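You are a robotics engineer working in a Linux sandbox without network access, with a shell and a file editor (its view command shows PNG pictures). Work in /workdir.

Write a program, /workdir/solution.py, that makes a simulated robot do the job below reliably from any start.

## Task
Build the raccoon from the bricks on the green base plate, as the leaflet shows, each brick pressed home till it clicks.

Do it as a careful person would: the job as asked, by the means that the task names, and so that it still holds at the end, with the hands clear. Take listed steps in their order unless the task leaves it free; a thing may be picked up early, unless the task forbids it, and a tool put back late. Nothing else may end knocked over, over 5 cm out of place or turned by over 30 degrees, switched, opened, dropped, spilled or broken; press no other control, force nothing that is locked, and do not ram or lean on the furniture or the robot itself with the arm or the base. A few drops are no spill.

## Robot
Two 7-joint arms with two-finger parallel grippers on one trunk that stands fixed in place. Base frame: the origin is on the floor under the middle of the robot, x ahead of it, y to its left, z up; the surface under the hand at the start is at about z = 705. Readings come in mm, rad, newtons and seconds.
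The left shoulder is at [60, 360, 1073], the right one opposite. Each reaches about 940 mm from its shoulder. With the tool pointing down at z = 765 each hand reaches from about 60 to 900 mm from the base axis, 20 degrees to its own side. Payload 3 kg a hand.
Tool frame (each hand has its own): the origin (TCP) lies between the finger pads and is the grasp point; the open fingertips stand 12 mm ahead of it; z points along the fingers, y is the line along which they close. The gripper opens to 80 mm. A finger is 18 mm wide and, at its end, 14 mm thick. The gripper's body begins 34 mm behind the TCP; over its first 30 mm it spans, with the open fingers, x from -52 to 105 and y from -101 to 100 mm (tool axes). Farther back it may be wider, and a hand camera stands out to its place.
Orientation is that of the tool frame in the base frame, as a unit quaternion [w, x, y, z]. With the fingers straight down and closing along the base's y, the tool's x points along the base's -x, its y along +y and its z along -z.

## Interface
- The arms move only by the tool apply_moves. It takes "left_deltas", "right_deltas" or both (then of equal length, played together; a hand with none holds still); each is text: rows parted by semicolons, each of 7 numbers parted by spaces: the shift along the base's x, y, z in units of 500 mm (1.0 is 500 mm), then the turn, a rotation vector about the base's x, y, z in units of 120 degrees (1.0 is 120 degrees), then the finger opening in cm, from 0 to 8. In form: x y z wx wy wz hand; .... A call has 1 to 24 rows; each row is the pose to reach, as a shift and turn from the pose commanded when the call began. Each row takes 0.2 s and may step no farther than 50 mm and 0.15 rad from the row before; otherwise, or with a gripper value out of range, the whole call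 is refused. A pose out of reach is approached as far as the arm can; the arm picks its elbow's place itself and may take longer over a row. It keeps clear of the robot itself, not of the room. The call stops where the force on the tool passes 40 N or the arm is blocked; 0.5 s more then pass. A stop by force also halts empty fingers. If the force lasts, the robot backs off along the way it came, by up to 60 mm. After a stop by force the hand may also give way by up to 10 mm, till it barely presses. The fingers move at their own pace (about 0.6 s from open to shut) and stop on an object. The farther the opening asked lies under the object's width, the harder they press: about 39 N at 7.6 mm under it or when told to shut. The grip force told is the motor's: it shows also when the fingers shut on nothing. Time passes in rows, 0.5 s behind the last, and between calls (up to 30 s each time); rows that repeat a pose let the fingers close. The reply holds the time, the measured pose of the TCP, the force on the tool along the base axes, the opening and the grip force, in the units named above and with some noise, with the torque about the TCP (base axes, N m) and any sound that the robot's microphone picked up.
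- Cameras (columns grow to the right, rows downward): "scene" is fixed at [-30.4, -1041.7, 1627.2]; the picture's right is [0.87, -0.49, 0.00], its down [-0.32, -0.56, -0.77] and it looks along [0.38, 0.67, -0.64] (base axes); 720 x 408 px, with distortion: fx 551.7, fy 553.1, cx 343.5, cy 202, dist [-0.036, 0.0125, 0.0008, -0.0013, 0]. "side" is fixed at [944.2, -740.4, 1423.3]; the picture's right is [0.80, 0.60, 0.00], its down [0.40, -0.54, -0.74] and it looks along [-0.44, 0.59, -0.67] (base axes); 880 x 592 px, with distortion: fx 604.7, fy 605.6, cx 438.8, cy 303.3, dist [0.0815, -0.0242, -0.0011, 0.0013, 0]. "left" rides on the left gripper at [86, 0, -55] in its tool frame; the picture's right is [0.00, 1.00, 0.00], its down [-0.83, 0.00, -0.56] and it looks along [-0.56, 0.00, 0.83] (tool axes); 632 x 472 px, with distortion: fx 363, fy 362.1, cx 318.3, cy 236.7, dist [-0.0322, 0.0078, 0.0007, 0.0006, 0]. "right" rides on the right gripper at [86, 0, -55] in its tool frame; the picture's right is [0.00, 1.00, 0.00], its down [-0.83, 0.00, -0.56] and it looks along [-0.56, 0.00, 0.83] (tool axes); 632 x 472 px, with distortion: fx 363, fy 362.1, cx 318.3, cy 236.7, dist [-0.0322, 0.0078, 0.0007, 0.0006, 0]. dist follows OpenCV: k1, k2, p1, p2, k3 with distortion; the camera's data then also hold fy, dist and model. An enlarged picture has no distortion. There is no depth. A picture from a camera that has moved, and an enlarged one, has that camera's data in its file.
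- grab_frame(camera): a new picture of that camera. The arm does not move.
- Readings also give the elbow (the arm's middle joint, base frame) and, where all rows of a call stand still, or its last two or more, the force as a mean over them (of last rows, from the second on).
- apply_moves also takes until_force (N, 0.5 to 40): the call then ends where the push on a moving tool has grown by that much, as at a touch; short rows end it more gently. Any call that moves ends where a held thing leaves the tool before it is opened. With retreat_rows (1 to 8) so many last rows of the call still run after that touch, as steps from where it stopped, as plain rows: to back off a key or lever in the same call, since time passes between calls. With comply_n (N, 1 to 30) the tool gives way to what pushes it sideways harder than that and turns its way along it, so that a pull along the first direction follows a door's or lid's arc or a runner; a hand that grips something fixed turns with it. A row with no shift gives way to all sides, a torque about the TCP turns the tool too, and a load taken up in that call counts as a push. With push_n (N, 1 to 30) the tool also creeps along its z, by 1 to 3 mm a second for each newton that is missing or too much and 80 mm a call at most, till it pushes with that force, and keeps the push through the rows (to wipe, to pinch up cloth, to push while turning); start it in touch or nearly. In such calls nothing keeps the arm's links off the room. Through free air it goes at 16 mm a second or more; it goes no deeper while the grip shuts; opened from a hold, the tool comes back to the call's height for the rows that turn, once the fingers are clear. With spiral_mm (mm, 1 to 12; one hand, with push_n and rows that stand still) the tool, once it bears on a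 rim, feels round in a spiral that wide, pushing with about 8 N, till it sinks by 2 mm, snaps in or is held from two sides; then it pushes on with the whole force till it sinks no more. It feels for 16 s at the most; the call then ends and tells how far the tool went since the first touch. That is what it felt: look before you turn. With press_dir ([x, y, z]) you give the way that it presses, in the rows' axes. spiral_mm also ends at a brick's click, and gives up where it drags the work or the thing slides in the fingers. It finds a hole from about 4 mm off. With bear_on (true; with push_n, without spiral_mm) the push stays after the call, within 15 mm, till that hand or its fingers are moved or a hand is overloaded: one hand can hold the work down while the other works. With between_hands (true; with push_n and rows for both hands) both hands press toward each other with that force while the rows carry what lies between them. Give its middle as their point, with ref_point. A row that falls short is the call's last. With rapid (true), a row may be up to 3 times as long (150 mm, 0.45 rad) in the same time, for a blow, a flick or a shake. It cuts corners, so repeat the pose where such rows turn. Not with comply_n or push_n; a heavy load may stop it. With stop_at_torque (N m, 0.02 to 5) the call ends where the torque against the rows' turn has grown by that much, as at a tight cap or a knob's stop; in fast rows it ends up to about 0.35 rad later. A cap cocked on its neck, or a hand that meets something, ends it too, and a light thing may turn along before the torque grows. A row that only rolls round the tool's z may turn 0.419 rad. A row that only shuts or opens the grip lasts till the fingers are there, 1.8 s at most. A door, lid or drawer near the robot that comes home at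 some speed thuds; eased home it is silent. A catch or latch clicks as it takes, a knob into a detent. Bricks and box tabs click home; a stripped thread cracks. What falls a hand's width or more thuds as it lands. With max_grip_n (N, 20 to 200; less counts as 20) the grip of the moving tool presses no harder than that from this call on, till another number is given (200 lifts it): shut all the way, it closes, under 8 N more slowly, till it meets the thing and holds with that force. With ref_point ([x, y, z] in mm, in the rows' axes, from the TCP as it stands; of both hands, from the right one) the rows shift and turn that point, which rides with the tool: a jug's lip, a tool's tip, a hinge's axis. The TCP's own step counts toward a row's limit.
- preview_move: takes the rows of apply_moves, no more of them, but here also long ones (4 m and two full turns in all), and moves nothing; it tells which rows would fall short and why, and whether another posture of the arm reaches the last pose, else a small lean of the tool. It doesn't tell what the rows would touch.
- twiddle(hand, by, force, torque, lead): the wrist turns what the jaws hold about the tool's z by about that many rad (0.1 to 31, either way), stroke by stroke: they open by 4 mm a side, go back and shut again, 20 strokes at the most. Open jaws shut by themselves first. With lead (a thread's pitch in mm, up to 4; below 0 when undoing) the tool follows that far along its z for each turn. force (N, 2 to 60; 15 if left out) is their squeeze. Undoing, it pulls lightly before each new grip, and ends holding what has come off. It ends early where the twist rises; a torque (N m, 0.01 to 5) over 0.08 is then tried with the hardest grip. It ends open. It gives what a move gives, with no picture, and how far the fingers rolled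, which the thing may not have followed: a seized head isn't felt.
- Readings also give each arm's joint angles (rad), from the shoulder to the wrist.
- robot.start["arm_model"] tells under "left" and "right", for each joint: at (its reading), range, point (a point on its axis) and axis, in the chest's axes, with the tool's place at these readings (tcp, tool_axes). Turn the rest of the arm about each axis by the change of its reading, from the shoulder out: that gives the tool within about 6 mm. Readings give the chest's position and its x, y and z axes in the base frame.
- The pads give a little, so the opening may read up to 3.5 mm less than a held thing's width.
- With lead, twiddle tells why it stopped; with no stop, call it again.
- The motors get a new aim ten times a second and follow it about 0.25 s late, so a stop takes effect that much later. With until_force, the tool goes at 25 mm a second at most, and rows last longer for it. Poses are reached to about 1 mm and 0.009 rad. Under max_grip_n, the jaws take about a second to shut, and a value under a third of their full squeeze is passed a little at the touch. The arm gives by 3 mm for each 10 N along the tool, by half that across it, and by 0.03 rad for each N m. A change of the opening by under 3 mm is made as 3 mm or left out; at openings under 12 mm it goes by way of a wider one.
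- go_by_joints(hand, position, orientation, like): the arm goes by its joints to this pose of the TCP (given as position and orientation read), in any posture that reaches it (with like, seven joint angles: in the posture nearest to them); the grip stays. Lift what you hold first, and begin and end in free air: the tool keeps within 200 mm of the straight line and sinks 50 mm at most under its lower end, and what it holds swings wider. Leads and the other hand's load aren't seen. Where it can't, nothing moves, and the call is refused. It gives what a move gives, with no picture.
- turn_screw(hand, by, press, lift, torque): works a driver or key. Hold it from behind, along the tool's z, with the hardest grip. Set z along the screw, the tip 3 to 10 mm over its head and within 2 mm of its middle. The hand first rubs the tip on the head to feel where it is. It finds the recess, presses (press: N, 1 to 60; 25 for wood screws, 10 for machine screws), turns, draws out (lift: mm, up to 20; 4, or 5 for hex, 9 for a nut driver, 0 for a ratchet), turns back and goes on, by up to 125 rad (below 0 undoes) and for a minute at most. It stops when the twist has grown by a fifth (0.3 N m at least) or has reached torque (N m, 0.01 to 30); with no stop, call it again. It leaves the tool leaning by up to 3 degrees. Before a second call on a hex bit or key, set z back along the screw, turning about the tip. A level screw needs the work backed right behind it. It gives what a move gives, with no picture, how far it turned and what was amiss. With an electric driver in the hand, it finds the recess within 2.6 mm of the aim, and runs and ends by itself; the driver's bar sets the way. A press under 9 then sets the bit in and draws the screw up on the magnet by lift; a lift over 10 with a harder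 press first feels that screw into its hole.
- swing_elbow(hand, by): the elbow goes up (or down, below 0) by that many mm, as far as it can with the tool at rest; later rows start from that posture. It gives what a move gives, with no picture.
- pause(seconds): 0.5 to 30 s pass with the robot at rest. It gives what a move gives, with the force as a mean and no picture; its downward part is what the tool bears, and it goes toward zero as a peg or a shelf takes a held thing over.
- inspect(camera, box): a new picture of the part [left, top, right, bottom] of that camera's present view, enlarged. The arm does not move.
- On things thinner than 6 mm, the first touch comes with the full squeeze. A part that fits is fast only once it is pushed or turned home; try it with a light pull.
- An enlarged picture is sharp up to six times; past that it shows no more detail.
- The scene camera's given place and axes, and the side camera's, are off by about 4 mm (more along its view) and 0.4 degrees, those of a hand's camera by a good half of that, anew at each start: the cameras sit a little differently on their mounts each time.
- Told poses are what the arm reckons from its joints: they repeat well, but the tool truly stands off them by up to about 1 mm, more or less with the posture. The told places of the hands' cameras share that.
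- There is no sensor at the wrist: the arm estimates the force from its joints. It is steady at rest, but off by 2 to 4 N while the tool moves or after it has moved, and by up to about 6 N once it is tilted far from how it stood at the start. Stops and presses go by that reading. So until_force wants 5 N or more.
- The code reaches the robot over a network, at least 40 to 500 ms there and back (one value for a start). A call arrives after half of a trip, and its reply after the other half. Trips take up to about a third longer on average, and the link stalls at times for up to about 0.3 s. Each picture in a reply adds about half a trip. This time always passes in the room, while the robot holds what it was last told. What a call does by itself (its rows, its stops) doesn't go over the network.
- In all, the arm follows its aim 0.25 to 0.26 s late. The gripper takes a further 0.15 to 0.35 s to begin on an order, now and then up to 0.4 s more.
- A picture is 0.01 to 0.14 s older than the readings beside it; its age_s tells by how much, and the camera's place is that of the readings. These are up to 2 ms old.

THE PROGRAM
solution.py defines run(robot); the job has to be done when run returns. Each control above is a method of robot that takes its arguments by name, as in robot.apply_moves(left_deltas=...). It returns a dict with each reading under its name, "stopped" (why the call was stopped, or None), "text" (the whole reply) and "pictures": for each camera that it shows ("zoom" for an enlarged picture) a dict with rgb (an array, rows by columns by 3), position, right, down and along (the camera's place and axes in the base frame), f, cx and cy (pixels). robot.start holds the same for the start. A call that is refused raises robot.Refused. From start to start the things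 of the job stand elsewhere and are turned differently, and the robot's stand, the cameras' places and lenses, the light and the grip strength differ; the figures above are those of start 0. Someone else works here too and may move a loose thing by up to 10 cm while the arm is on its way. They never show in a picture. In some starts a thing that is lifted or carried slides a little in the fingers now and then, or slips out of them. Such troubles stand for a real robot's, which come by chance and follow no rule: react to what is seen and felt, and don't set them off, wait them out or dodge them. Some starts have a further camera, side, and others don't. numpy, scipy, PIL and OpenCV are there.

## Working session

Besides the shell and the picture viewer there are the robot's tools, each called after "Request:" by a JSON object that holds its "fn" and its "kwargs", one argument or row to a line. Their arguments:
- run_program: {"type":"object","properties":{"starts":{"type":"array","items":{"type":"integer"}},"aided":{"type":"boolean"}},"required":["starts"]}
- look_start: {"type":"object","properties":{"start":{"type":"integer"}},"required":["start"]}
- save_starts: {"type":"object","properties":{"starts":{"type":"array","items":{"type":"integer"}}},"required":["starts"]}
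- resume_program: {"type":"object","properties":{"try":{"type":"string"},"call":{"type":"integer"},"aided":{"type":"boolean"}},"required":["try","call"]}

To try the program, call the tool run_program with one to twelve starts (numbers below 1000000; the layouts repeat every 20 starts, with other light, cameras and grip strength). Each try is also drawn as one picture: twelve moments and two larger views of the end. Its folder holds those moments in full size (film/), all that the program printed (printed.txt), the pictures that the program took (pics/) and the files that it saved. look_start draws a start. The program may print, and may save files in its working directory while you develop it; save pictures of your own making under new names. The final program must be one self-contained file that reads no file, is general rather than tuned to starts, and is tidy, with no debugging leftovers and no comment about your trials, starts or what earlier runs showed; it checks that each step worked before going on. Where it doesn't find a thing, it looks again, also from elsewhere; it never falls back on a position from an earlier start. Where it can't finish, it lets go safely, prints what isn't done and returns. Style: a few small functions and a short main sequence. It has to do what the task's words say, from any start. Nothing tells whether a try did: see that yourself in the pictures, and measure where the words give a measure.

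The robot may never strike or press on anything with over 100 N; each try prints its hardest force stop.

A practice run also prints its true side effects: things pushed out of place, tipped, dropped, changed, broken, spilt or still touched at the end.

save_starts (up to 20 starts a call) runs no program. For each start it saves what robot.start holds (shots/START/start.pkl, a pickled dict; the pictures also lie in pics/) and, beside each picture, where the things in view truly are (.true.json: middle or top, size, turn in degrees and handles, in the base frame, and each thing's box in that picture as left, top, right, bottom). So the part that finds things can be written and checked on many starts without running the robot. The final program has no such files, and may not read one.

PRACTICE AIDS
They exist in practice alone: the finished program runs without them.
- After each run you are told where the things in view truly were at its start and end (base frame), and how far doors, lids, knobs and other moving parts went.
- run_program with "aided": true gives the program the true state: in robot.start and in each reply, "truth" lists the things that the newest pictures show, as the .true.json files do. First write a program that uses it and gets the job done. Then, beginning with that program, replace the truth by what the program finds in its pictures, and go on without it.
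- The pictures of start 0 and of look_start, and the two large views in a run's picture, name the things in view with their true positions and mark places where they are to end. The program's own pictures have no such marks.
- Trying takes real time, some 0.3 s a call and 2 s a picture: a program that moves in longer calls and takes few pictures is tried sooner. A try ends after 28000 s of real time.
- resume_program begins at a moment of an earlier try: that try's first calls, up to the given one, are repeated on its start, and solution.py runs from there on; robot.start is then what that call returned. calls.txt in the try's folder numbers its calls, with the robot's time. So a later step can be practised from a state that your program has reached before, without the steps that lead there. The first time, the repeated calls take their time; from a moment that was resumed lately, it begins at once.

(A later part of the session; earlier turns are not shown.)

```bash
cd /workdir && cat src/10_shapes.py src/20_vision.py src/25_recognise.py
```

```text
"""Builds the brick raccoon on the green base plate with both arms. Lengths are in mm, angles in rad."""
from collections import namedtuple
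from contextlib import suppress
from itertools import combinations_with_replacement, product

import cv2
import numpy as np
from numpy.linalg import inv, norm
from scipy.optimize import least_squares
from scipy.spatial import cKDTree
from scipy.spatial.transform import Rotation

# ---------------------------------------------------------------- poses (4 x 4 matrices)

X, Y, Z = np.eye(3)


def shift(offset):
    pose = np.eye(4)
    pose[:3, 3] = offset
    return pose


def turn(rotvec):
    pose = np.eye(4)
    pose[:3, :3] = cv2.Rodrigues(np.asarray(rotvec, float))[0]
    return pose


def from_six(six):
    return shift(six[:3]) @ turn(six[3:])


def to_six(pose):
    return np.r_[pose[:3, 3], Rotation.from_matrix(pose[:3, :3]).as_rotvec()]


def apply(pose, points):
    return np.asarray(points) @ pose[:3, :3].T + pose[:3, 3]


def heading(pose):
    return np.arctan2(pose[1, 0], pose[0, 0])


def wrap(angle):
    return (angle + np.pi) % (2 * np.pi) - np.pi


def unit(vectors):
    return vectors / np.maximum(norm(vectors, axis=-1, keepdims=True), 1e-9)


# ---------------------------------------------------------------- shapes

PITCH, HEIGHT, PLATE_HEIGHT = 16.0, 19.2, 6.4
STUD_HEIGHT, STUD_RADIUS, HOLE_RADIUS, BEVEL, FOOT = 4.25, 4.6, 2.88, 0.1, 0.5
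WALL, TUBE_RADIUS, BORE_RADIUS = 3.0, 6.6, 4.6
BODY, HOLE, RIM = range(3)
Edges = namedtuple("Edges", "points tangents outward lengths groups")


def line(a, b, outward, group):
    count = max(1, round(norm(b - a) / 3))
    return [(a + (b - a) * (i + 0.5) / count, unit(b - a), outward, 3.0, group) for i in range(count)]


def circle(middle, radius, group):
    radials = [X * np.cos(angle) + Y * np.sin(angle) for angle in np.arange(12) * np.pi / 6]
    return [(middle + radial * radius, np.cross(Z, radial), radial, 1.6, group) for radial in radials]


class Shape:
    """A convex profile in x and z drawn out along y, with hollow studs on top and tubes in a hollow underneath."""

    def __init__(self, profile, width, studs=(), tubes=()):
        ring = np.array([[x, 0, z] for x, z in profile], float)
        normals = unit(np.cross(np.roll(ring, -1, 0) - ring, -Y))
        self.normals = np.vstack([normals, Y, -Y])
        self.limits = np.r_[(normals * ring).sum(1), width / 2, width / 2]
        front, back = ring - Y * width / 2, ring + Y * width / 2
        self.corners = np.vstack([front, back])
        self.size, self.top = np.ptp(self.corners, axis=0), ring[:, 2].max()
        self.studs = np.array([[x, y, self.top] for x, y in studs]).reshape(-1, 3)
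        rows = []
        for a, b in [*zip(front, np.roll(front, 1, 0)), *zip(back, np.roll(back, 1, 0)), *zip(front, back)]:
            outward = self.normals[abs(self.normals @ (a + b) / 2 - self.limits) < 1e-6].sum(0)
            rows += line(*[a, b] - outward * [BEVEL, BEVEL, 0], outward, BODY)
        for stud in self.studs + Z * STUD_HEIGHT:
            rows += circle(stud, HOLE_RADIUS, HOLE) + circle(stud, STUD_RADIUS, RIM)
        self.hull = np.vstack([self.corners, *[row[0] for row in rows if row[-1] == RIM]])
        for x in tubes:
            rows += circle(X * x + Z * FOOT, BORE_RADIUS, HOLE) + circle(X * x + Z * FOOT, TUBE_RADIUS, RIM)
        for outward in (X, Y, -X, -Y) if len(tubes) else ():
            ends = (outward + np.outer((1, -1), np.cross(Z, outward))) * (self.size / 2 - WALL)
            rows += line(*ends + Z * FOOT, outward, HOLE)
        self.edges = Edges(*map(np.array, zip(*rows)))

    def depth(self, points):
        """How deep the deepest of the points lies inside the body."""
        return (self.limits - points @ self.normals.T).min(1).max()

    def hides(self, eye, points):
        """Tells for each point whether the shape stands between it and the eye."""
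        rays = points - eye + 1e-9
        ends = 1 - 0.3 / norm(rays, axis=1)
        slope = rays @ self.normals.T
        cut = (self.limits - 0.05 - self.normals @ eye) / slope
        enter, leave = np.where(slope < 0, cut, 0).max(1), np.where(slope > 0, cut, 9).min(1)
        hidden = enter < np.minimum(leave, ends)
        slab = np.sort((self.top + np.array([0, STUD_HEIGHT - 0.4]) - eye[2]) / rays[:, 2:], axis=1)
        slab[:, 1] = np.minimum(slab[:, 1], ends)
        studs, flat = (self.studs - eye)[:, :2], rays[:, :2]
        along, square = flat @ studs.T, (flat ** 2).sum(1, keepdims=True)
        nearest = np.clip(along / square, slab[:, :1], slab[:, 1:])
        miss = nearest ** 2 * square - 2 * nearest * along + (studs ** 2).sum(1)
        return hidden | ((miss < STUD_RADIUS ** 2).any(1) & (slab[:, 0] < slab[:, 1]))


def row_of(count):
    return (np.arange(count) - (count - 1) / 2) * PITCH


def block(columns, rows=2, height=HEIGHT):
    half = columns * PITCH / 2 - 0.15
    return Shape([(-half, FOOT), (half, FOOT), (half, height), (-half, height)], rows * PITCH - 0.3,
                 product(row_of(columns), row_of(rows)), row_of(columns - 1) if rows == 2 else ())


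PLATE = block(10, 6, PLATE_HEIGHT)
SHAPES = {f"2x{n}": block(n) for n in (2, 3, 4, 6)}
SHAPES["slope"] = Shape([(-15.85, FOOT), (15.85, FOOT), (15.85, HEIGHT), (-0.3, HEIGHT), (-15.85, 6.7)], 31.7,
                        [(8, -8), (8, 8)], [0])
# ---------------------------------------------------------------- fitting shapes to pictures

SWELL = 0.05, 0.15, 0.15  # how much larger or smaller bodies, holes and rims may look
TONES = np.float32([[1 / 3, 1 / 3, 1 / 3], [0.5, 0.5, -1], [-1, 1, 0]]).T  # from RGB to lightness, warmth, green


class View:
    """An undistorted picture with its camera."""

    def __init__(self, picture, mount_error=np.eye(4)):
        self.told = shift(picture["position"])
        self.told[:3, :3] = np.column_stack([picture[axis] for axis in ("right", "down", "along")])
        self.pose = self.told @ mount_error
        self.eye = self.pose[:3, 3]
        self.f, self.centre = picture["f"], np.array([picture["cx"], picture["cy"]]) - 0.5
        self.rgb = np.asarray(picture["rgb"], np.float32)
        self.size = np.array(self.rgb.shape[1::-1])
        self.smooth = cv2.GaussianBlur(self.rgb, (0, 0), 0.9) + 15
        self.tones = np.log(self.smooth) @ TONES

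    def project(self, points):
        local = apply(inv(self.pose), points)
        return local[..., :2] / np.maximum(local[..., 2:], 1) * self.f + self.centre

    def on_level(self, pixels, z):
        flat = (np.asarray(pixels) - self.centre) / self.f
        rays = flat @ self.pose[:3, :2].T + self.pose[:3, 2]
        return self.eye + rays * (z - self.eye[2]) / rays[..., 2:]

    def scale(self, point):
        """Pixels per mm at a point."""
        return self.f / max((point - self.eye) @ self.pose[:3, 2], 30)

    def shows(self, points, margin=4):
        pixels = self.project(points)
        return ((pixels > margin) & (pixels < self.size - 1 - margin)).all(-1)


def moved(edges, pose):
    return edges._replace(points=apply(pose, edges.points), tangents=edges.tangents @ pose[:3, :3].T,
                          outward=edges.outward @ pose[:3, :3].T)


def visible_edges(view, parts, covers=()):
    """The edge points of parts, given as (shape, pose), that neither they nor the covers hide."""
    edges = Edges(*map(np.concatenate, zip(*[moved(shape.edges, pose) for shape, pose in parts])))
    keep = view.shows(edges.points)
    for shape, pose in [*parts, *covers]:
        keep[keep] = ~shape.hides(apply(inv(pose), view.eye), apply(inv(pose), edges.points[keep]))
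    return Edges(*(field[keep] for field in edges))


def sample(image, pixels):
    flat = pixels.reshape(len(pixels), -1, 2).astype(np.float32)
    values = cv2.remap(image, flat, None, cv2.INTER_LINEAR, borderMode=cv2.BORDER_REPLICATE)
    return values.reshape(*pixels.shape[:-1], -1)


def match_edges(view, edges, spread):
    """Seeks the picture's edge across each edge point. Gives the directions, offsets (px) and qualities."""
    pixels = view.project(edges.points)
    along = view.project(edges.points + edges.tangents * edges.lengths[:, None]) - pixels
    across = unit(along[:, ::-1] * [1, -1])
    outward = view.project(edges.points + edges.outward) - pixels
    brighter = np.sign((outward * across).sum(1)) * (edges.groups == HOLE)
    steps = np.arange(-int(2.5 * spread) - 3, int(2.5 * spread) + 4)
    grid = (pixels[:, None, None] + steps[:, None, None] * across[:, None, None]
            + np.linspace(-0.45, 0.45, 7)[:, None] * along[:, None, None])
    profile = sample(view.smooth, grid).mean(2)
    slope = (profile[:, 2:] - profile[:, :-2]) / 2
    strength = norm(slope @ TONES, axis=2) * (slope.sum(2) * brighter[:, None] >= 0)
    contrast = norm(slope / profile[:, 1:-1] @ TONES, axis=2)[:, 1:-1]
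    before, here, after = strength[:, :-2], strength[:, 1:-1], strength[:, 2:]
    offsets = steps[2:-2] + np.clip((after - before) / np.maximum(4 * here - 2 * before - 2 * after, 1e-6), -1, 1)
    quality = (here >= before) * (here > after) * contrast ** 2 / (contrast ** 2 + 0.015 ** 2)
    quality *= np.exp(-0.5 * (offsets / spread) ** 2)
    best = np.arange(len(pixels)), (quality * np.sqrt(contrast)).argmax(1)
    return across, offsets[best], quality[best]


def align(view, parts, frame, freedom, covers=(), reach=1.0):
    """Moves the parts together onto the picture's edges.

    freedom tells how far they may plausibly shift along and turn about the frame's axes. Blur and light make
    bodies, holes and rims look a little larger or smaller; that is fitted too, so that it does not pass for depth.
    Gives the motion, the share of their edges that was found, and the length of edge in view.
    """
    values, motion = np.zeros(9), np.eye(4)
    stiffness = np.diag(1 / np.square([*freedom, *SWELL]))
    scale = view.scale(frame[:3, 3])
    finest = max(0.9, 0.25 * scale)
    for i, spread in enumerate([*np.geomspace(max(reach * scale, finest), finest, 7), finest, finest, finest]):
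        if i in (0, 5):
            seen = visible_edges(view, [(shape, motion @ pose) for shape, pose in parts], covers)
            undo = inv(motion)
            if len(seen.points) < 12:
                return motion, 0.0, 0.0
        edges = moved(seen._replace(points=seen.points + seen.outward * values[6 + seen.groups, None]), motion @ undo)
        across, offsets, quality = match_edges(view, edges, spread)
        local = apply(inv(view.pose), edges.points)
        pull = np.c_[across, -(across * local[:, :2]).sum(1) / local[:, 2]] * view.f / local[:, 2:] @ view.pose[:3, :3].T
        swell = np.eye(3)[edges.groups] * (pull * edges.outward).sum(1, keepdims=True)
        pull = pull @ frame[:3, :3]
        jacobian = np.c_[pull, np.cross(apply(inv(frame), edges.points) - values[:3], pull), swell]
        weighted = jacobian.T * quality / spread ** 2
        values += np.linalg.solve(weighted @ jacobian + stiffness, weighted @ offsets - stiffness @ values)
        motion = frame @ from_six(values[:6]) @ inv(frame)
    CHECK("align", values)
    return motion, np.average(quality, weights=edges.lengths), edges.lengths.sum()


def edge_maps(view, factor):
    """How clear an edge lies near each pixel of the shrunk picture, for eight directions."""
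    small = cv2.resize(view.tones, None, fx=factor, fy=factor, interpolation=cv2.INTER_AREA)
    dx, dy = (cv2.Sobel(small, cv2.CV_32F, *order) / 8 for order in ((1, 0), (0, 1)))
    total = (dx ** 2 + dy ** 2).sum(2)
    clear = total / (total + 0.02 ** 2 + 0.5 * cv2.blur(total, (7, 7)))
    shares = [((dx * np.cos(a) + dy * np.sin(a)) ** 2).sum(2) / (total + 1e-9) for a in np.arange(8) * np.pi / 8]
    return np.array([cv2.dilate(np.float32(clear * share ** 3), np.ones((2, 2))) for share in shares])


def slide(view, guesses, reach, covers=()):
    """Slides each guess, a list of parts, level to where its edges suit the picture best.

    Gives a score and the shift for each.
    """
    scale = view.scale(guesses[0][0][1][:3, 3])
    factor = min(1, 1.5 / scale)
    pad = int(reach * scale * factor) + 1
    maps = np.pad(edge_maps(view, factor), ((0, 0), (pad, pad + 2), (pad, pad + 2)))
    windows = np.lib.stride_tricks.sliding_window_view(maps, (2 * pad + 1,) * 2, axis=(1, 2))
    results = []
    for parts in guesses:
        edges = visible_edges(view, parts, covers)
        if len(edges.points) < 12:
            results.append((-np.inf, np.eye(4)))
            continue
        pixels = view.project(edges.points)
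        along = view.project(edges.points + edges.tangents) - pixels
        direction = np.round(np.arctan2(along[:, 0], -along[:, 1]) * 8 / np.pi).astype(int) % 8
        columns, rows = np.round((pixels + 0.5) * factor).astype(int).T
        scores = np.tensordot(np.float32(edges.lengths), windows[direction, rows, columns], 1)
        step = (np.array(np.unravel_index(scores.argmax(), scores.shape))[::-1] - pad) / factor
        middle = edges.points.mean(0)
        results.append((scores.max() - 0.3 * edges.lengths.sum(),
                        shift(view.on_level(view.project(middle) + step, middle[2]) - middle)))
    return results

Fit = namedtuple("Fit", "score index pose quality")


def best_fits(view, guesses, reach, freedom, covers=(), tries=3):
    """Fits the most promising guesses, given as (parts, pose), to the picture. Gives the fits, the best one first.

    The freedom counts about upright axes that turn with the guess.
    """
    placed = [[(shape, pose @ place) for shape, place in parts] for parts, pose in guesses]
    slid = slide(view, placed, reach, covers)
    fits = []
    for i in np.argsort([-score for score, _ in slid])[:tries]:
        step = slid[i][1]
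        pose = step @ guesses[i][1]
        frame = shift(pose[:3, 3]) @ turn(Z * heading(pose))
        motion, quality, length = align(view, [(s, step @ p) for s, p in placed[i]], frame, freedom, covers)
        fits.append(Fit((quality - 0.55) * length if length else -np.inf, i, motion @ pose, quality))
    return sorted(fits, key=lambda fit: -fit.score)


def locate(*arguments, **options):
    return best_fits(*arguments, **options)[0]


def alone(shape):
    return [(shape, np.eye(4))]


# ---------------------------------------------------------------- telling things apart

Brick = namedtuple("Brick", "kind pose shade")
SHADES = {"black": -0.6, "grey": 0.0, "white": 0.38}
FAIR_FIT, GOOD_FIT, CLOSE_FIT = 0.6, 0.65, 0.72


def colour_masks(view):
    """The colourless and the light green pixels, judged against the wood that fills most of the picture."""
    _, warm, green = cv2.split(cv2.GaussianBlur(view.tones, (0, 0), 1))
    woody = warm - 1.5 * green
    wood = (woody > 0.3) & (green < 0.02)
    level, tint = (np.median(woody[wood]), np.median(green[wood])) if wood.mean() > 0.03 else (0.55, -0.1)
    lime = (green > tint + 0.18) & (green < tint + 0.45) & (warm > level - 0.3)
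    return (woody < level - 0.27) & (woody > level - 0.85) & ~lime, lime


def outline_mask(view, parts, grow=0):
    mask = np.zeros(view.size[::-1], np.uint8)
    for shape, pose in parts:
        corners = np.clip(view.project(apply(pose, shape.corners)), -20000, 20000)
        cv2.fillConvexPoly(mask, cv2.convexHull(np.int32(np.round(corners))), 1)
    return cv2.distanceTransform(1 - mask, cv2.DIST_L2, 3) <= grow


def shade(view, shape, pose):
    """How light a brick's stud rims, which catch little glare, are against the wood around it."""
    scale = view.scale(pose[:3, 3])
    near, far = (outline_mask(view, [(shape, pose)], grow * scale) for grow in (3, 14))
    around = far & ~near
    wood = around & ~colour_masks(view)[0]
    angles = np.arange(24) * np.pi / 12
    ring = np.c_[np.cos(angles), np.sin(angles), 0 * angles] * (STUD_RADIUS + HOLE_RADIUS) / 2
    rims = (shape.studs[:, None] + ring + Z * STUD_HEIGHT).reshape(-1, 3)
    light = view.tones[..., 0]
    return (np.median(sample(light, view.project(apply(pose, rims))[None]))
            - np.median(light[wood if wood.any() else around]))


def recognise(view, spot, covers=()):
    """The upright brick that covers a spot, or None."""
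    guesses, kinds = [], []
    for kind, shape in SHAPES.items():
        spare = round(shape.size[0] / PITCH) - 2
        span = {"2x2": np.pi / 2, "slope": 2 * np.pi}.get(kind, np.pi)
        for angle, along in product(np.arange(0, span, np.pi / (18 + 5 * spare)), np.arange(spare + 1) - spare / 2):
            guesses.append((alone(shape), shift(spot) @ turn(Z * angle) @ shift(X * along * PITCH)))
            kinds.append(kind)
    fit = locate(view, guesses, 10, [5, 5, 3, 0.003, 0.003, 0.2], covers, tries=14)
    kind = kinds[fit.index]
    DEBUG("recognise", kind, "q %.2f" % fit.quality, fit.pose[:3, 3], "spot", spot)
    SNAP("recognise", view, [(SHAPES[kind], fit.pose)], covers)
    return Brick(kind, fit.pose, shade(view, SHAPES[kind], fit.pose)) if fit.quality > GOOD_FIT else None


def tumbled_fits(view, shape, middle, covers):
    """The likeliest poses of a brick that lies anyhow, with one of its axes about level, near this middle."""
    rolls, yaws = (np.linspace(0, 2 * np.pi, n, endpoint=False) for n in (24, 24 + 6 * round(shape.size[0] / PITCH)))
    poses = [shift(middle) @ turn(Z * yaw) @ turn(X * roll) @ turn(np.pi / 2 * axis) @ shift(-Z * HEIGHT / 2)
             for axis, roll, yaw in product((0 * X, Y, Z), rolls, yaws)]
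    return best_fits(view, [(alone(shape), pose) for pose in poses], 20, [8, 8, 8, 0.2, 0.2, 0.2], covers, tries=40)
```

```bash
cd /workdir && cat src/30_hand.py src/40_site.py
```

```text
# ---------------------------------------------------------------- the hands

DOWN = turn(Y * np.pi)
FINGER = Shape([(-10.5, -12.5), (10.5, -12.5), (10.5, 50), (-10.5, 50)], 27)
BULGES = np.array([[53, 0, 34], [-105, 0, 34], [0, 102, 34], [0, -102, 34], [66, 0, 90]])  # of the gripper and wrist


class Setback(Exception):
    """Something went wrong that may be tried again."""


class Hopeless(Exception):
    """The job cannot be finished."""


class Hand:
    """One arm. Its poses are upright when the fingers point down; the camera then sits toward their -x."""

    def __init__(self, robot, name, sounds):
        self.robot, self.name, self.side, self.sounds = robot, name, 1 if name == "left" else -1, sounds
        self.shoulder = np.add(robot.start["chest position"], robot.start["arm_model"][name]["point"][0])
        self.read(robot.start)
        self.aim, self.grip, self.last_move = self.pose, self.opening, 0
        self.lens = View(robot.start["pictures"][name])
        self.camera, self.mount_error = inv(self.pose) @ self.lens.pose, np.eye(4)
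        self.load = []  # the brick that it holds, as (shape, pose before the camera)

    def read(self, reply):
        attitude = Rotation.from_quat(np.roll(reply[f"{self.name}_orientation"], -1)).as_rotvec()
        self.pose = shift(reply[f"{self.name}_position"]) @ turn(attitude) @ DOWN
        self.opening, self.force = reply[f"{self.name}_opening"], np.array(reply[f"{self.name}_ft_force"])
        self.joints, self.elbow = reply[f"{self.name}_joint angles"], np.array(reply[f"{self.name}_elbow"])
        self.stopped = reply.get("stopped")

    def call(self, control, **arguments):
        try:
            reply = getattr(self.robot, control)(**arguments)
        except self.robot.Refused as refusal:
            raise Setback(f"{control} was refused: {refusal}") from refusal
        self.sounds.append(str(reply.get("heard")))
        return reply

    def clicks(self):
        """How many bricks were heard to click home, less those that popped off again."""
        return sum(sound.count("click") - sound.count("pop") for sound in self.sounds)

    def outward(self, pose):
        """The level way from the shoulder to a pose."""
        return (pose[:3, 3] - self.shoulder) * [1, 1, 0]

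    def bearing(self, point):
        return np.arctan2(*(point - self.shoulder)[1::-1])

    def wrist(self, pose):
        """How far the wrist is turned from the middle of its range."""
        return wrap(heading(pose) - self.bearing(pose[:3, 3]) + self.side * np.pi / 4)

    def path(self, waypoints, stride, swing):
        """Poses along straight lines, turning the way round that the wrist allows."""
        knots, poses = [], []
        for pose in [self.aim, *waypoints]:
            yaw = self.bearing(pose[:3, 3]) + self.wrist(pose) - self.side * np.pi / 4
            knots.append(np.r_[pose[:3, 3], yaw, to_six(turn(-Z * yaw) @ pose)[3:]])
        for a, b in zip(knots, knots[1:]):
            count = 1 + int(max(norm((b - a)[:3]) / stride, (abs(b[3] - a[3]) + norm((b - a)[4:])) / swing))
            poses += [shift(k[:3]) @ turn(Z * k[3]) @ turn(k[4:]) for k in np.linspace(a, b, count + 1)[1:]]
        return poses

    def rows(self, poses):
        rows, last = [], np.zeros(3)
        for pose in poses:
            short = to_six(pose @ inv(self.aim))[3:]
            last = min(short, short - 2 * np.pi * unit(short), key=lambda rotvec: norm(rotvec - last))
            rows.append([*(pose - self.aim)[:3, 3] / 500, *last / np.radians(120), self.grip / 10])
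        return {f"{self.name}_deltas": ";".join(" ".join(f"{value:.6f}" for value in row) for row in rows)}

    def can_reach(self, *waypoints):
        with suppress(Setback):
            return "fall short" not in self.call("preview_move", **self.rows(self.path(waypoints, 120, 0.7)))["text"]

    def move(self, *waypoints, grip=None, stride=45, pressing=False, **options):
        """Moves through the waypoints and tells whether it arrived."""
        self.grip, self.last_move = min(80, self.grip if grip is None else grip), len(self.sounds)
        poses = self.path(waypoints or [self.aim], stride, 0.14)
        for i in range(0, len(poses), 22):
            part = poses[i:i + 22]
            self.read(self.call("apply_moves", **self.rows(part), **options))
            miss = to_six(inv(part[-1]) @ self.pose)
            arrived = not self.stopped and norm(miss[:3]) < 2 and norm(miss[3:]) < 0.015
            if pressing and not self.stopped:
                self.aim = part[-1]
            else:
                self.aim = part[-1] @ from_six(0.4 * miss) if arrived else self.pose
            CHECK("move", self, part[-1], miss, arrived or pressing, options)
            if self.load and self.opening < 20:
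                self.load = []
                raise Setback("the brick slipped out of the fingers")
            if self.stopped or norm(miss[:3]) > 20:
                break
        return arrived

    def unflip(self):
        """Brings an arm whose wrist has flipped over back to its usual posture, a little higher and farther out."""
        goal = shift(60 * Z + 60 * unit(self.outward(self.pose))) @ self.pose
        like = [-self.side * self.bearing(goal[:3, 3]), 0.2, 0, 2.3, 0, 0.7, self.side * self.wrist(goal) - np.pi / 4]
        attitude = np.roll(Rotation.from_matrix((goal @ DOWN)[:3, :3]).as_quat(), 1)
        self.read(self.call("go_by_joints", hand=self.name, position=goal[:3, 3].tolist(),
                            orientation=attitude.tolist(), like=np.array(like).tolist()))
        self.aim = self.pose

    def relax(self):
        """Mends the arm's posture where its wrist has flipped over or its elbow has drifted aside."""
        with suppress(Setback):
            if abs(self.joints[4]) > 2:
                DEBUG("NOTE flipped", self.name, self.pose[:3, 3], np.array(self.joints))
                self.unflip()
            if abs(np.cross(unit(self.outward(self.pose)), self.elbow - self.shoulder)[2]) > 100:
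                DEBUG("elbow", self.name, self.pose[:3, 3], self.elbow, np.array(self.joints))
                self.read(self.call("swing_elbow", hand=self.name, by=150))

    def look(self, points=None):
        """A picture, enlarged to show these points."""
        size = self.lens.size
        low, high = 0 * size, size
        if points is not None:
            as_at_first = self.lens.pose @ inv(self.pose @ self.camera)
            pixels = np.clip(self.lens.project(apply(as_at_first, points)), 0, size)
            low, high = pixels.min(0), pixels.max(0)
        span = size * np.clip(((high - low) / size).max(), 0.15, 1)
        corner = np.clip((low + high - span) / 2, 0, size - span)
        reply = self.call("inspect", camera=self.name, box=[int(value) for value in (*corner, *corner + span)])
        view = View(reply["pictures"]["zoom"], self.mount_error)
        self.camera = inv(self.pose) @ view.pose
        return view

    def facing(self, point, distance, yaw=0.0, lean=0.0, roll=0.0):
        """The pose from which the camera has a point before it. Yaw and roll count toward the other arm."""
        attitude = turn(Z * (self.bearing(point) - self.side * yaw)) @ turn(Y * lean + X * self.side * roll)
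        return shift(point) @ attitude @ shift(-apply(self.camera, distance * unit(Z - 0.12 * Y)))

    def held(self):
        """The pose of the brick in the hand."""
        return self.camera @ self.load[0][1]

    def hang(self, pose):
        """How far the gripper's body or its load reach below the grasp point."""
        points = np.vstack([BULGES, *[apply(self.camera @ place, shape.hull) for shape, place in self.load]])
        return -(points @ pose[2, :3]).min()

    def fingers(self):
        return [(FINGER, self.pose @ shift(Y * side * (self.opening / 2 + 13.5))) for side in (1, -1)]

    def covers(self):
        """What of the hand and its load may hide things from its camera."""
        return self.fingers() + [(shape, self.pose @ self.camera @ place) for shape, place in self.load]


def clearance(pose, opening, points):
    """How far the points stay from the fingers, the gripper, its camera and the wrist on their way in to a pose."""
    x, y, z = apply(inv(pose), points).T
    gap = opening / 2
    boxes = [(-9, 9, gap, gap + 15.5, -12), (-10, 10, gap, gap + 19, 3), (-11, 11, gap, gap + 27, 14),
             (-35, 35, -9, 102, 34), (-105, 53, -9, 35, 34), (-66, 66, -9, 66, 90)]
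    return min(np.max([back - x, x - front, inner - abs(y), abs(y) - outer, bottom - z], 0).min(initial=99)
               for back, front, inner, outer, bottom in boxes)
# ---------------------------------------------------------------- the table, and moving over it

Step = namedtuple("Step", "colour kind pose")
TABLE_GUESS = 705.0

# The leaflet's bricks in its order: colour, kind, layer, place in studs from the plate's middle, turn in degrees.
RACCOON = [Step(colour, kind, shift([x * PITCH, y * PITCH, PLATE_HEIGHT + layer * HEIGHT]) @ turn(Z * np.radians(yaw)))
           for colour, kind, layer, x, y, yaw in [
               ("black", "2x3", 0, -3, -0.5, 90), ("black", "2x3", 0, 1, -0.5, 90), ("black", "2x2", 0, 3, 0, 0),
               ("grey", "2x6", 1, -1, 0, 0), ("white", "2x2", 1, 3, 0, 0),
               ("grey", "slope", 2, -3, 0, 0), ("white", "2x2", 2, -1, 0, 0),
               ("grey", "slope", 2, 1, 0, 180), ("black", "slope", 2, 3, 0, 0),
               ("white", "2x4", 3, -1, 0, 0),
               ("black", "2x6", 4, -1, 0, 0),
               ("grey", "2x4", 5, -1, 0, 0), ("black", "slope", 6, -2, 0, 180), ("black", "slope", 6, 0, 0, 0)]]


class Site:
    """What is known of the table: the plate with what is built on it, and the loose bricks."""

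    def __init__(self):
        self.pose, self.built, self.loose, self.todo = None, alone(PLATE), [], list(RACCOON)
        self.spots = []  # where bricks have lain in the trays
        self.bumps = []  # where the fingers met something
        self.doubts = []  # where a brick was not found from close by
        self.last_seen = None  # where a brick that is not accounted for was last

    def table(self):
        return TABLE_GUESS if self.pose is None else self.pose[2, 3]

    def parts(self):
        return [] if self.pose is None else [(shape, self.pose @ place) for shape, place in self.built]

    def everything(self, but=None):
        return self.parts() + [(SHAPES[brick.kind], brick.pose) for brick in self.loose if brick is not but]

    def obstacles(self, near, but=None, radius=200):
        """Points on what stands near a pose."""
        points = np.vstack([apply(pose, shape.edges.points) for shape, pose in self.everything(but)] + self.bumps)
        return points[norm(points[:, :2] - near[:2, 3], axis=1) < radius]

    def has_room_for(self, shape, pose):
        """Tells whether a brick could lie so, without being sunk into the table or another brick."""
        points = apply(pose, np.vstack([shape.edges.points, Z * HEIGHT / 2]))
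        return (points[:, 2].min() > self.table() - 6
                and all(other.depth(apply(inv(place), points)) < 5 for other, place in self.everything()))

    def stands_free(self, brick):
        """Tells whether an upright brick stands on the table or in a tray, away from the plate."""
        place = apply(inv(self.pose), brick.pose[:3, 3])
        return -4 < place[2] < 11 and (abs(place) > PLATE.size / 2 + 15)[:2].any()

    def safe_height(self):
        """The height at which a hand passes over everything with a brick."""
        return self.table() + max(100, self.built[-1][1][2, 3] + HEIGHT + 55)

    def lacks(self, kind):
        """Tells whether a brick of this kind that is still to be built in has not been found."""
        return sum(step.kind == kind for step in self.todo) > sum(brick.kind == kind for brick in self.loose)

    def suitable(self, step):
        """The loose bricks that suit a step. Where all of a kind are known, their order of shade tells the colours."""
        same = sorted((brick for brick in self.loose if brick.kind == step.kind), key=lambda brick: brick.shade)
        colours = sorted((other.colour for other in self.todo if other.kind == step.kind), key=SHADES.get)
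        if len(same) != len(colours):
            colours = [min(colours, key=lambda colour: abs(SHADES[colour] - brick.shade)) for brick in same]
        return [brick for brick, colour in zip(same, colours) if colour == step.colour]


def at_height(pose, z):
    return shift(Z * (z - pose[2, 3])) @ pose


def way_up(hand, site, pose):
    """Waypoints from a pose up to the travelling height. Close to its shoulder an arm has to stay low."""
    extra, outward = max(0, hand.hang(pose) - 25), hand.outward(pose)
    low = at_height(pose, max(pose[2, 3], site.table() + 60 + extra))
    outer = shift(unit(outward) * max(0, 330 - norm(outward))) @ low
    return [low, outer, at_height(outer, max(low[2, 3], site.safe_height() + extra))]


def reachable(hand, site, goal):
    return hand.can_reach(way_up(hand, site, hand.aim)[-1], *way_up(hand, site, goal)[::-1], goal)


def travel(hand, site, goal, grip=None):
    """Goes up, across and down to a goal. Tells whether it arrived."""
    if not hand.move(*way_up(hand, site, hand.aim)) and hand.stopped:
        return False
    hand.relax()
    return hand.move(*way_up(hand, site, goal)[::-1], goal, grip=grip)


def make_way(hand, site, *places):
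    """Takes a hand up and out to its own side, away from the plate and from these places."""
    plate, *others = [hand.side * pose[1, 3] for pose in (np.eye(4) if site.pose is None else site.pose, *places)]
    goal = shift([420, hand.side * min(max([plate, *others]) + 430, plate + 600), site.table() + 290])
    if norm((goal - hand.pose)[:3, 3]) > 40:
        travel(hand, site, goal)


def hand_for(hands, site, spot):
    """The hand that works on a spot's side of the plate, after the other one has made way."""
    hand, other = hands if spot[1] > site.pose[1, 3] else hands[::-1]
    make_way(other, site)
    return hand


def overlook(hand, site, spot, distance=430, yaw=None):
    """Brings the camera above a spot, as steeply as the arm's reach allows, or at a slant from a given side."""
    point = np.array([*spot[:2], site.table()])
    for lean in (0.6, 0.3, 0, -0.3) if yaw is None else (0,):
        goal = hand.facing(point, distance, hand.side * hand.bearing(point) / 2 if yaw is None else yaw, lean)
        goal = at_height(goal, max(goal[2, 3], site.safe_height()))
        if reachable(hand, site, goal):
            return travel(hand, site, goal)


# ---------------------------------------------------------------- finding the plate

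def corners(parts, margin):
    points = np.vstack([apply(pose, shape.corners) for shape, pose in parts])
    return (points[:, None] + margin * np.vstack([np.eye(3), -np.eye(3)])).reshape(-1, 3)


def plate_guesses(view, z):
    """Poses for light green patches of about the plate's size, with its long side running to the right."""
    lime = cv2.morphologyEx(np.uint8(colour_masks(view)[1]), cv2.MORPH_OPEN, np.ones((3, 3)))
    count, labels = cv2.connectedComponents(cv2.dilate(lime, np.ones((25, 25))))
    for label in range(1, count):
        points = view.on_level(np.argwhere((labels == label) & (lime > 0))[:, ::-1], z + PLATE_HEIGHT)
        middle, sides, angle = cv2.minAreaRect(np.float32(points[:, :2]))
        if np.allclose(sorted(sides), PLATE.size[1::-1], rtol=0.25):
            yield shift([*middle, z]) @ turn(Z * (np.radians(angle + 90 * (sides[0] < sides[1])) % np.pi - np.pi))


def fit_plate(hand, site, guesses, reach):
    """Looks at the plate with what is built on it. Gives the picture and the fit, which is None if it is not there."""
    covers = hand.covers()
    view = hand.look(corners([(shape, guesses[0] @ place) for shape, place in site.built], reach + 6))
    fit = locate(view, [(site.built, guess) for guess in guesses], reach, [5, 5, 5, 0.02, 0.02, 0.05], covers)
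    plate, *bricks = [(shape, fit.pose @ place) for shape, place in site.built]
    scale = view.scale(fit.pose[:3, 3])
    near, far = (outline_mask(view, [plate], grow * scale) for grow in (4, 16))
    around = far & ~near & ~outline_mask(view, bricks + covers, 5 * scale)
    green_around = (colour_masks(view)[1] & around).sum() / max(1, around.sum())
    DEBUG("plate q %.2f stray %.3f" % (fit.quality, green_around), to_six(fit.pose)) if fit.quality < 0.7 or green_around > 0.02 else 0
    SNAP("plate", view, [plate] + bricks, covers)
    return view, fit if fit.quality > FAIR_FIT and green_around < 0.08 else None


def find_plate(hand, site):
    """Searches the table for the plate, beginning where it was last seen."""
    spots = [(450, 0), (400, -150), (400, 150), (550, -250), (550, 250)]
    yaws = np.add.outer([0, np.pi] if len(site.built) > 1 else [0], [0, -0.06, 0.06]).ravel()
    for spot in spots if site.pose is None else [site.pose[:2, 3], *spots]:
        overlook(hand, site, spot)
        for guess in plate_guesses(hand.look(), site.table()):
            overlook(hand, site, guess[:2, 3], site.safe_height() - site.table() + 160)
            guesses = [guess @ shift(Z * z) @ turn(Z * yaw) for z, yaw in product((0, -7, 7), yaws)]
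            _, fit = fit_plate(hand, site, guesses, 15)
            if fit:
                site.pose = fit.pose
                return
    raise Setback("the base plate was not found")


def calibrate(hand, site):
    """Finds how the hand's camera really sits, from the plate seen from four sides. Tells whether that worked."""
    seen = []
    for attitude in ((-1.2, 0, 0), (0, 0, -0.55), (0.5, -0.2, 0), (1.9, 0, 0)):
        travel(hand, site, hand.facing(site.pose[:3, 3], 190, *attitude))
        view, fit = fit_plate(hand, site, [shift(Z * z) @ site.pose for z in (0, -4, 4, -8, 8, -12, 12)], 11)
        if fit:
            seen.append((view.told, inv(view.pose) @ fit.pose))

    def plate(values):
        return shift(site.pose[:3, 3] + values[6:9]) @ turn(Z * (heading(site.pose) + values[9]))

    def misses(values):
        error = from_six(values[:6])
        return np.concatenate([values[:6] / [3, 3, 5, 0.005, 0.005, 0.005]]
                              + [to_six(inv(plate(values)) @ told @ error @ local) / np.repeat([0.25, 0.002], 3)
                                 for told, local in seen])

    result = least_squares(misses, np.zeros(10), x_scale=[1, 1, 1, 0.01, 0.01, 0.01, 1, 1, 1, 0.01])
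    DEBUG("calibrate", hand.name, len(seen), result.x, "worst %.1f" % abs(result.fun).max())
    if len(seen) < 4 or abs(result.fun).max() > 6:
        return False
    hand.mount_error, site.pose = from_six(result.x[:6]), plate(result.x)
    return True


# ---------------------------------------------------------------- finding the loose bricks

STATIONS = np.array([(40, 320), (40, -340), (0, 0), (-60, 320), (-60, -340), (140, 320), (140, -340), (40, -480),
                     (0, 130), (130, -60)])  # the spots to look down on, from the plate's middle


def patches(view, parts, margin):
    """The colourless patches of a few bricks' size at most, apart from these parts: their labels and their depth."""
    plain = np.uint8(colour_masks(view)[0] & ~outline_mask(view, parts, margin))
    _, labels, stats, _ = cv2.connectedComponentsWithStats(plain)
    whole = (stats[:, :2] > 0).all(1) & (stats[:, :2] + stats[:, 2:4] < view.size).all(1) & (stats[:, 4] < 12000)
    return labels, cv2.distanceTransform(np.uint8(plain & whole[labels]), cv2.DIST_L2, 3)


def zoom_on(hand, view, mask, point):
    """An enlarged picture that shows a point and the marked part of a view."""
    patch = view.on_level(np.argwhere(mask)[:, ::-1], point[2])
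    radius = min(norm(patch - point, axis=1).max() + 22, 90)
    return hand.look(point + radius * np.array([X, Y, -X, -Y]))


def survey(hand, site, spot):
    """Looks down on a part of the table and notes the upright bricks there. Gives the picture."""
    overlook(hand, site, spot)
    wide, level = hand.look(), site.table() + 18
    scale = wide.scale(np.array([*spot, level]))
    hidden = outline_mask(wide, site.parts() + hand.covers(), 7 * scale)
    site.loose = [brick for brick in site.loose if not wide.shows(brick.pose[:3, 3], 40)
                  or hidden[tuple(np.int32(wide.project(brick.pose[:3, 3]))[::-1])]]
    labels, depth = patches(wide, site.parts() + hand.covers(), 7 * scale)
    SNAP("wide", wide, [], [], depth > 0)
    while depth.max() > 7 * scale:
        row, column = np.unravel_index(depth.argmax(), depth.shape)
        point = wide.on_level([column, row], level)
        brick = recognise(zoom_on(hand, wide, labels == labels[row, column], point), point - 14 * Z, hand.covers())
        cv2.circle(depth, (int(column), int(row)), int(20 * scale), 0, -1)
        if brick and site.stands_free(brick) and all(norm(brick.pose[:3, 3] - doubt) > 6 for doubt in site.doubts):
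            depth[outline_mask(wide, [(SHAPES[brick.kind], brick.pose)], 7 * scale)] = 0
            site.loose = [other for other in site.loose if norm((other.pose - brick.pose)[:3, 3]) > 25] + [brick]
            CHECK("brick", brick)
    return wide


def take_stock(hands, site):
    """Surveys the table part by part until all bricks are found."""
    for spot in STATIONS + site.pose[:2, 3]:
        if any(map(site.lacks, SHAPES)):
            survey(hand_for(hands, site, spot), site, spot)
    site.spots = [brick.pose[:3, 3] for brick in site.loose if brick.pose[2, 3] > site.table() + 3]
    DEBUG("LOOSE", len(site.loose), " ".join("%s:%.2f" % (b.kind, b.shade) for b in site.loose), "in trays", len(site.spots))


def suspects(hand, site, wide, spot):
    """Enlarged pictures, each with a point, of colourless patches near a spot and of the top of the model."""
    level = site.table() + 18
    scale = wide.scale(np.array([*spot, level]))
    labels, depth = patches(wide, site.everything()[1:] + hand.covers(), 4.5 * scale)
    found = [(labels == label, wide.on_level(np.argwhere(labels == label).mean(0)[::-1], level))
             for label in np.unique(labels[depth > 4 * scale])]
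    found = [(zoom_on(hand, wide, mask, point), point)
             for mask, point in sorted(found, key=lambda pair: norm(pair[1][:2] - spot)) if norm(point[:2] - spot) < 230]
    if norm(site.pose[:2, 3] - spot) < 150 and len(site.built) > 1:
        view = hand.look(corners(site.parts()[1:], 45))
        studs = np.vstack([apply(place, shape.studs) for shape, place in site.built])
        for x in row_of(4) * 2:
            height = studs[norm(studs[:, :2] - [x, 0], axis=1) < PITCH, 2].max() + STUD_HEIGHT + 12
            found.append((view, apply(site.pose, [x, 0, height])))
    return found


def examine(hand, site, kind, view, point):
    """Finds from two sides how a stray brick of this kind lies near a point. Gives None if there is none."""
    shape, covers = SHAPES[kind], site.everything()[1:]
    fits = [fit for fit in tumbled_fits(view, shape, point, covers) if site.has_room_for(shape, fit.pose)]
    DEBUG("NOTE stray?", kind, point, [("%.0f %.2f" % (fit.score, fit.quality), fit.pose[2, :3]) for fit in fits[:2]])
    CHECK("stray", view, point, site, kind, fits, covers)
    for yaw in (0.4, -1.2, 1.9) if fits and fits[0].quality > CLOSE_FIT and fits[0].score > 40 else ():
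        pose = fits[0].pose
        if overlook(hand, site, pose[:2, 3], 1.2 * (site.safe_height() - site.table() + 60), yaw):
            second, ray = hand.look(corners([(shape, pose)], 25)), unit(pose[:3, 3] - view.eye)
            guesses = [(alone(shape), shift(ray * depth) @ pose) for depth in range(-9, 10, 3)]
            fit = locate(second, guesses, 3, [2, 2, 2, 0.04, 0.04, 0.04], covers)
            DEBUG("NOTE  second", yaw, "%.0f %.2f" % (fit.score, fit.quality), "up", fit.pose[2, :3], fit.pose[:3, 3], "moved", to_six(inv(pose) @ fit.pose) * DEG)
            SNAP("second", second, [(shape, fit.pose)], covers)
            if fit.quality > CLOSE_FIT and fit.score > 30:
                return Brick(kind, fit.pose, None)


def search(hands, site, kind):
    """Looks for a lacking brick, first where it was last. Notes it if it stands free, and gives it if it does not."""
    first = site.pose[:2, 3] if site.last_seen is None else site.last_seen
    for spot in [first, *sorted(STATIONS + site.pose[:2, 3], key=lambda spot: norm(spot - first))]:
        if not site.lacks(kind):
            return None
        hand = hand_for(hands, site, spot)
        wide = survey(hand, site, spot)
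        for view, point in suspects(hand, site, wide, spot) if site.lacks(kind) else ():
            stray = examine(hand, site, kind, view, point)
            if stray:
                return stray
```

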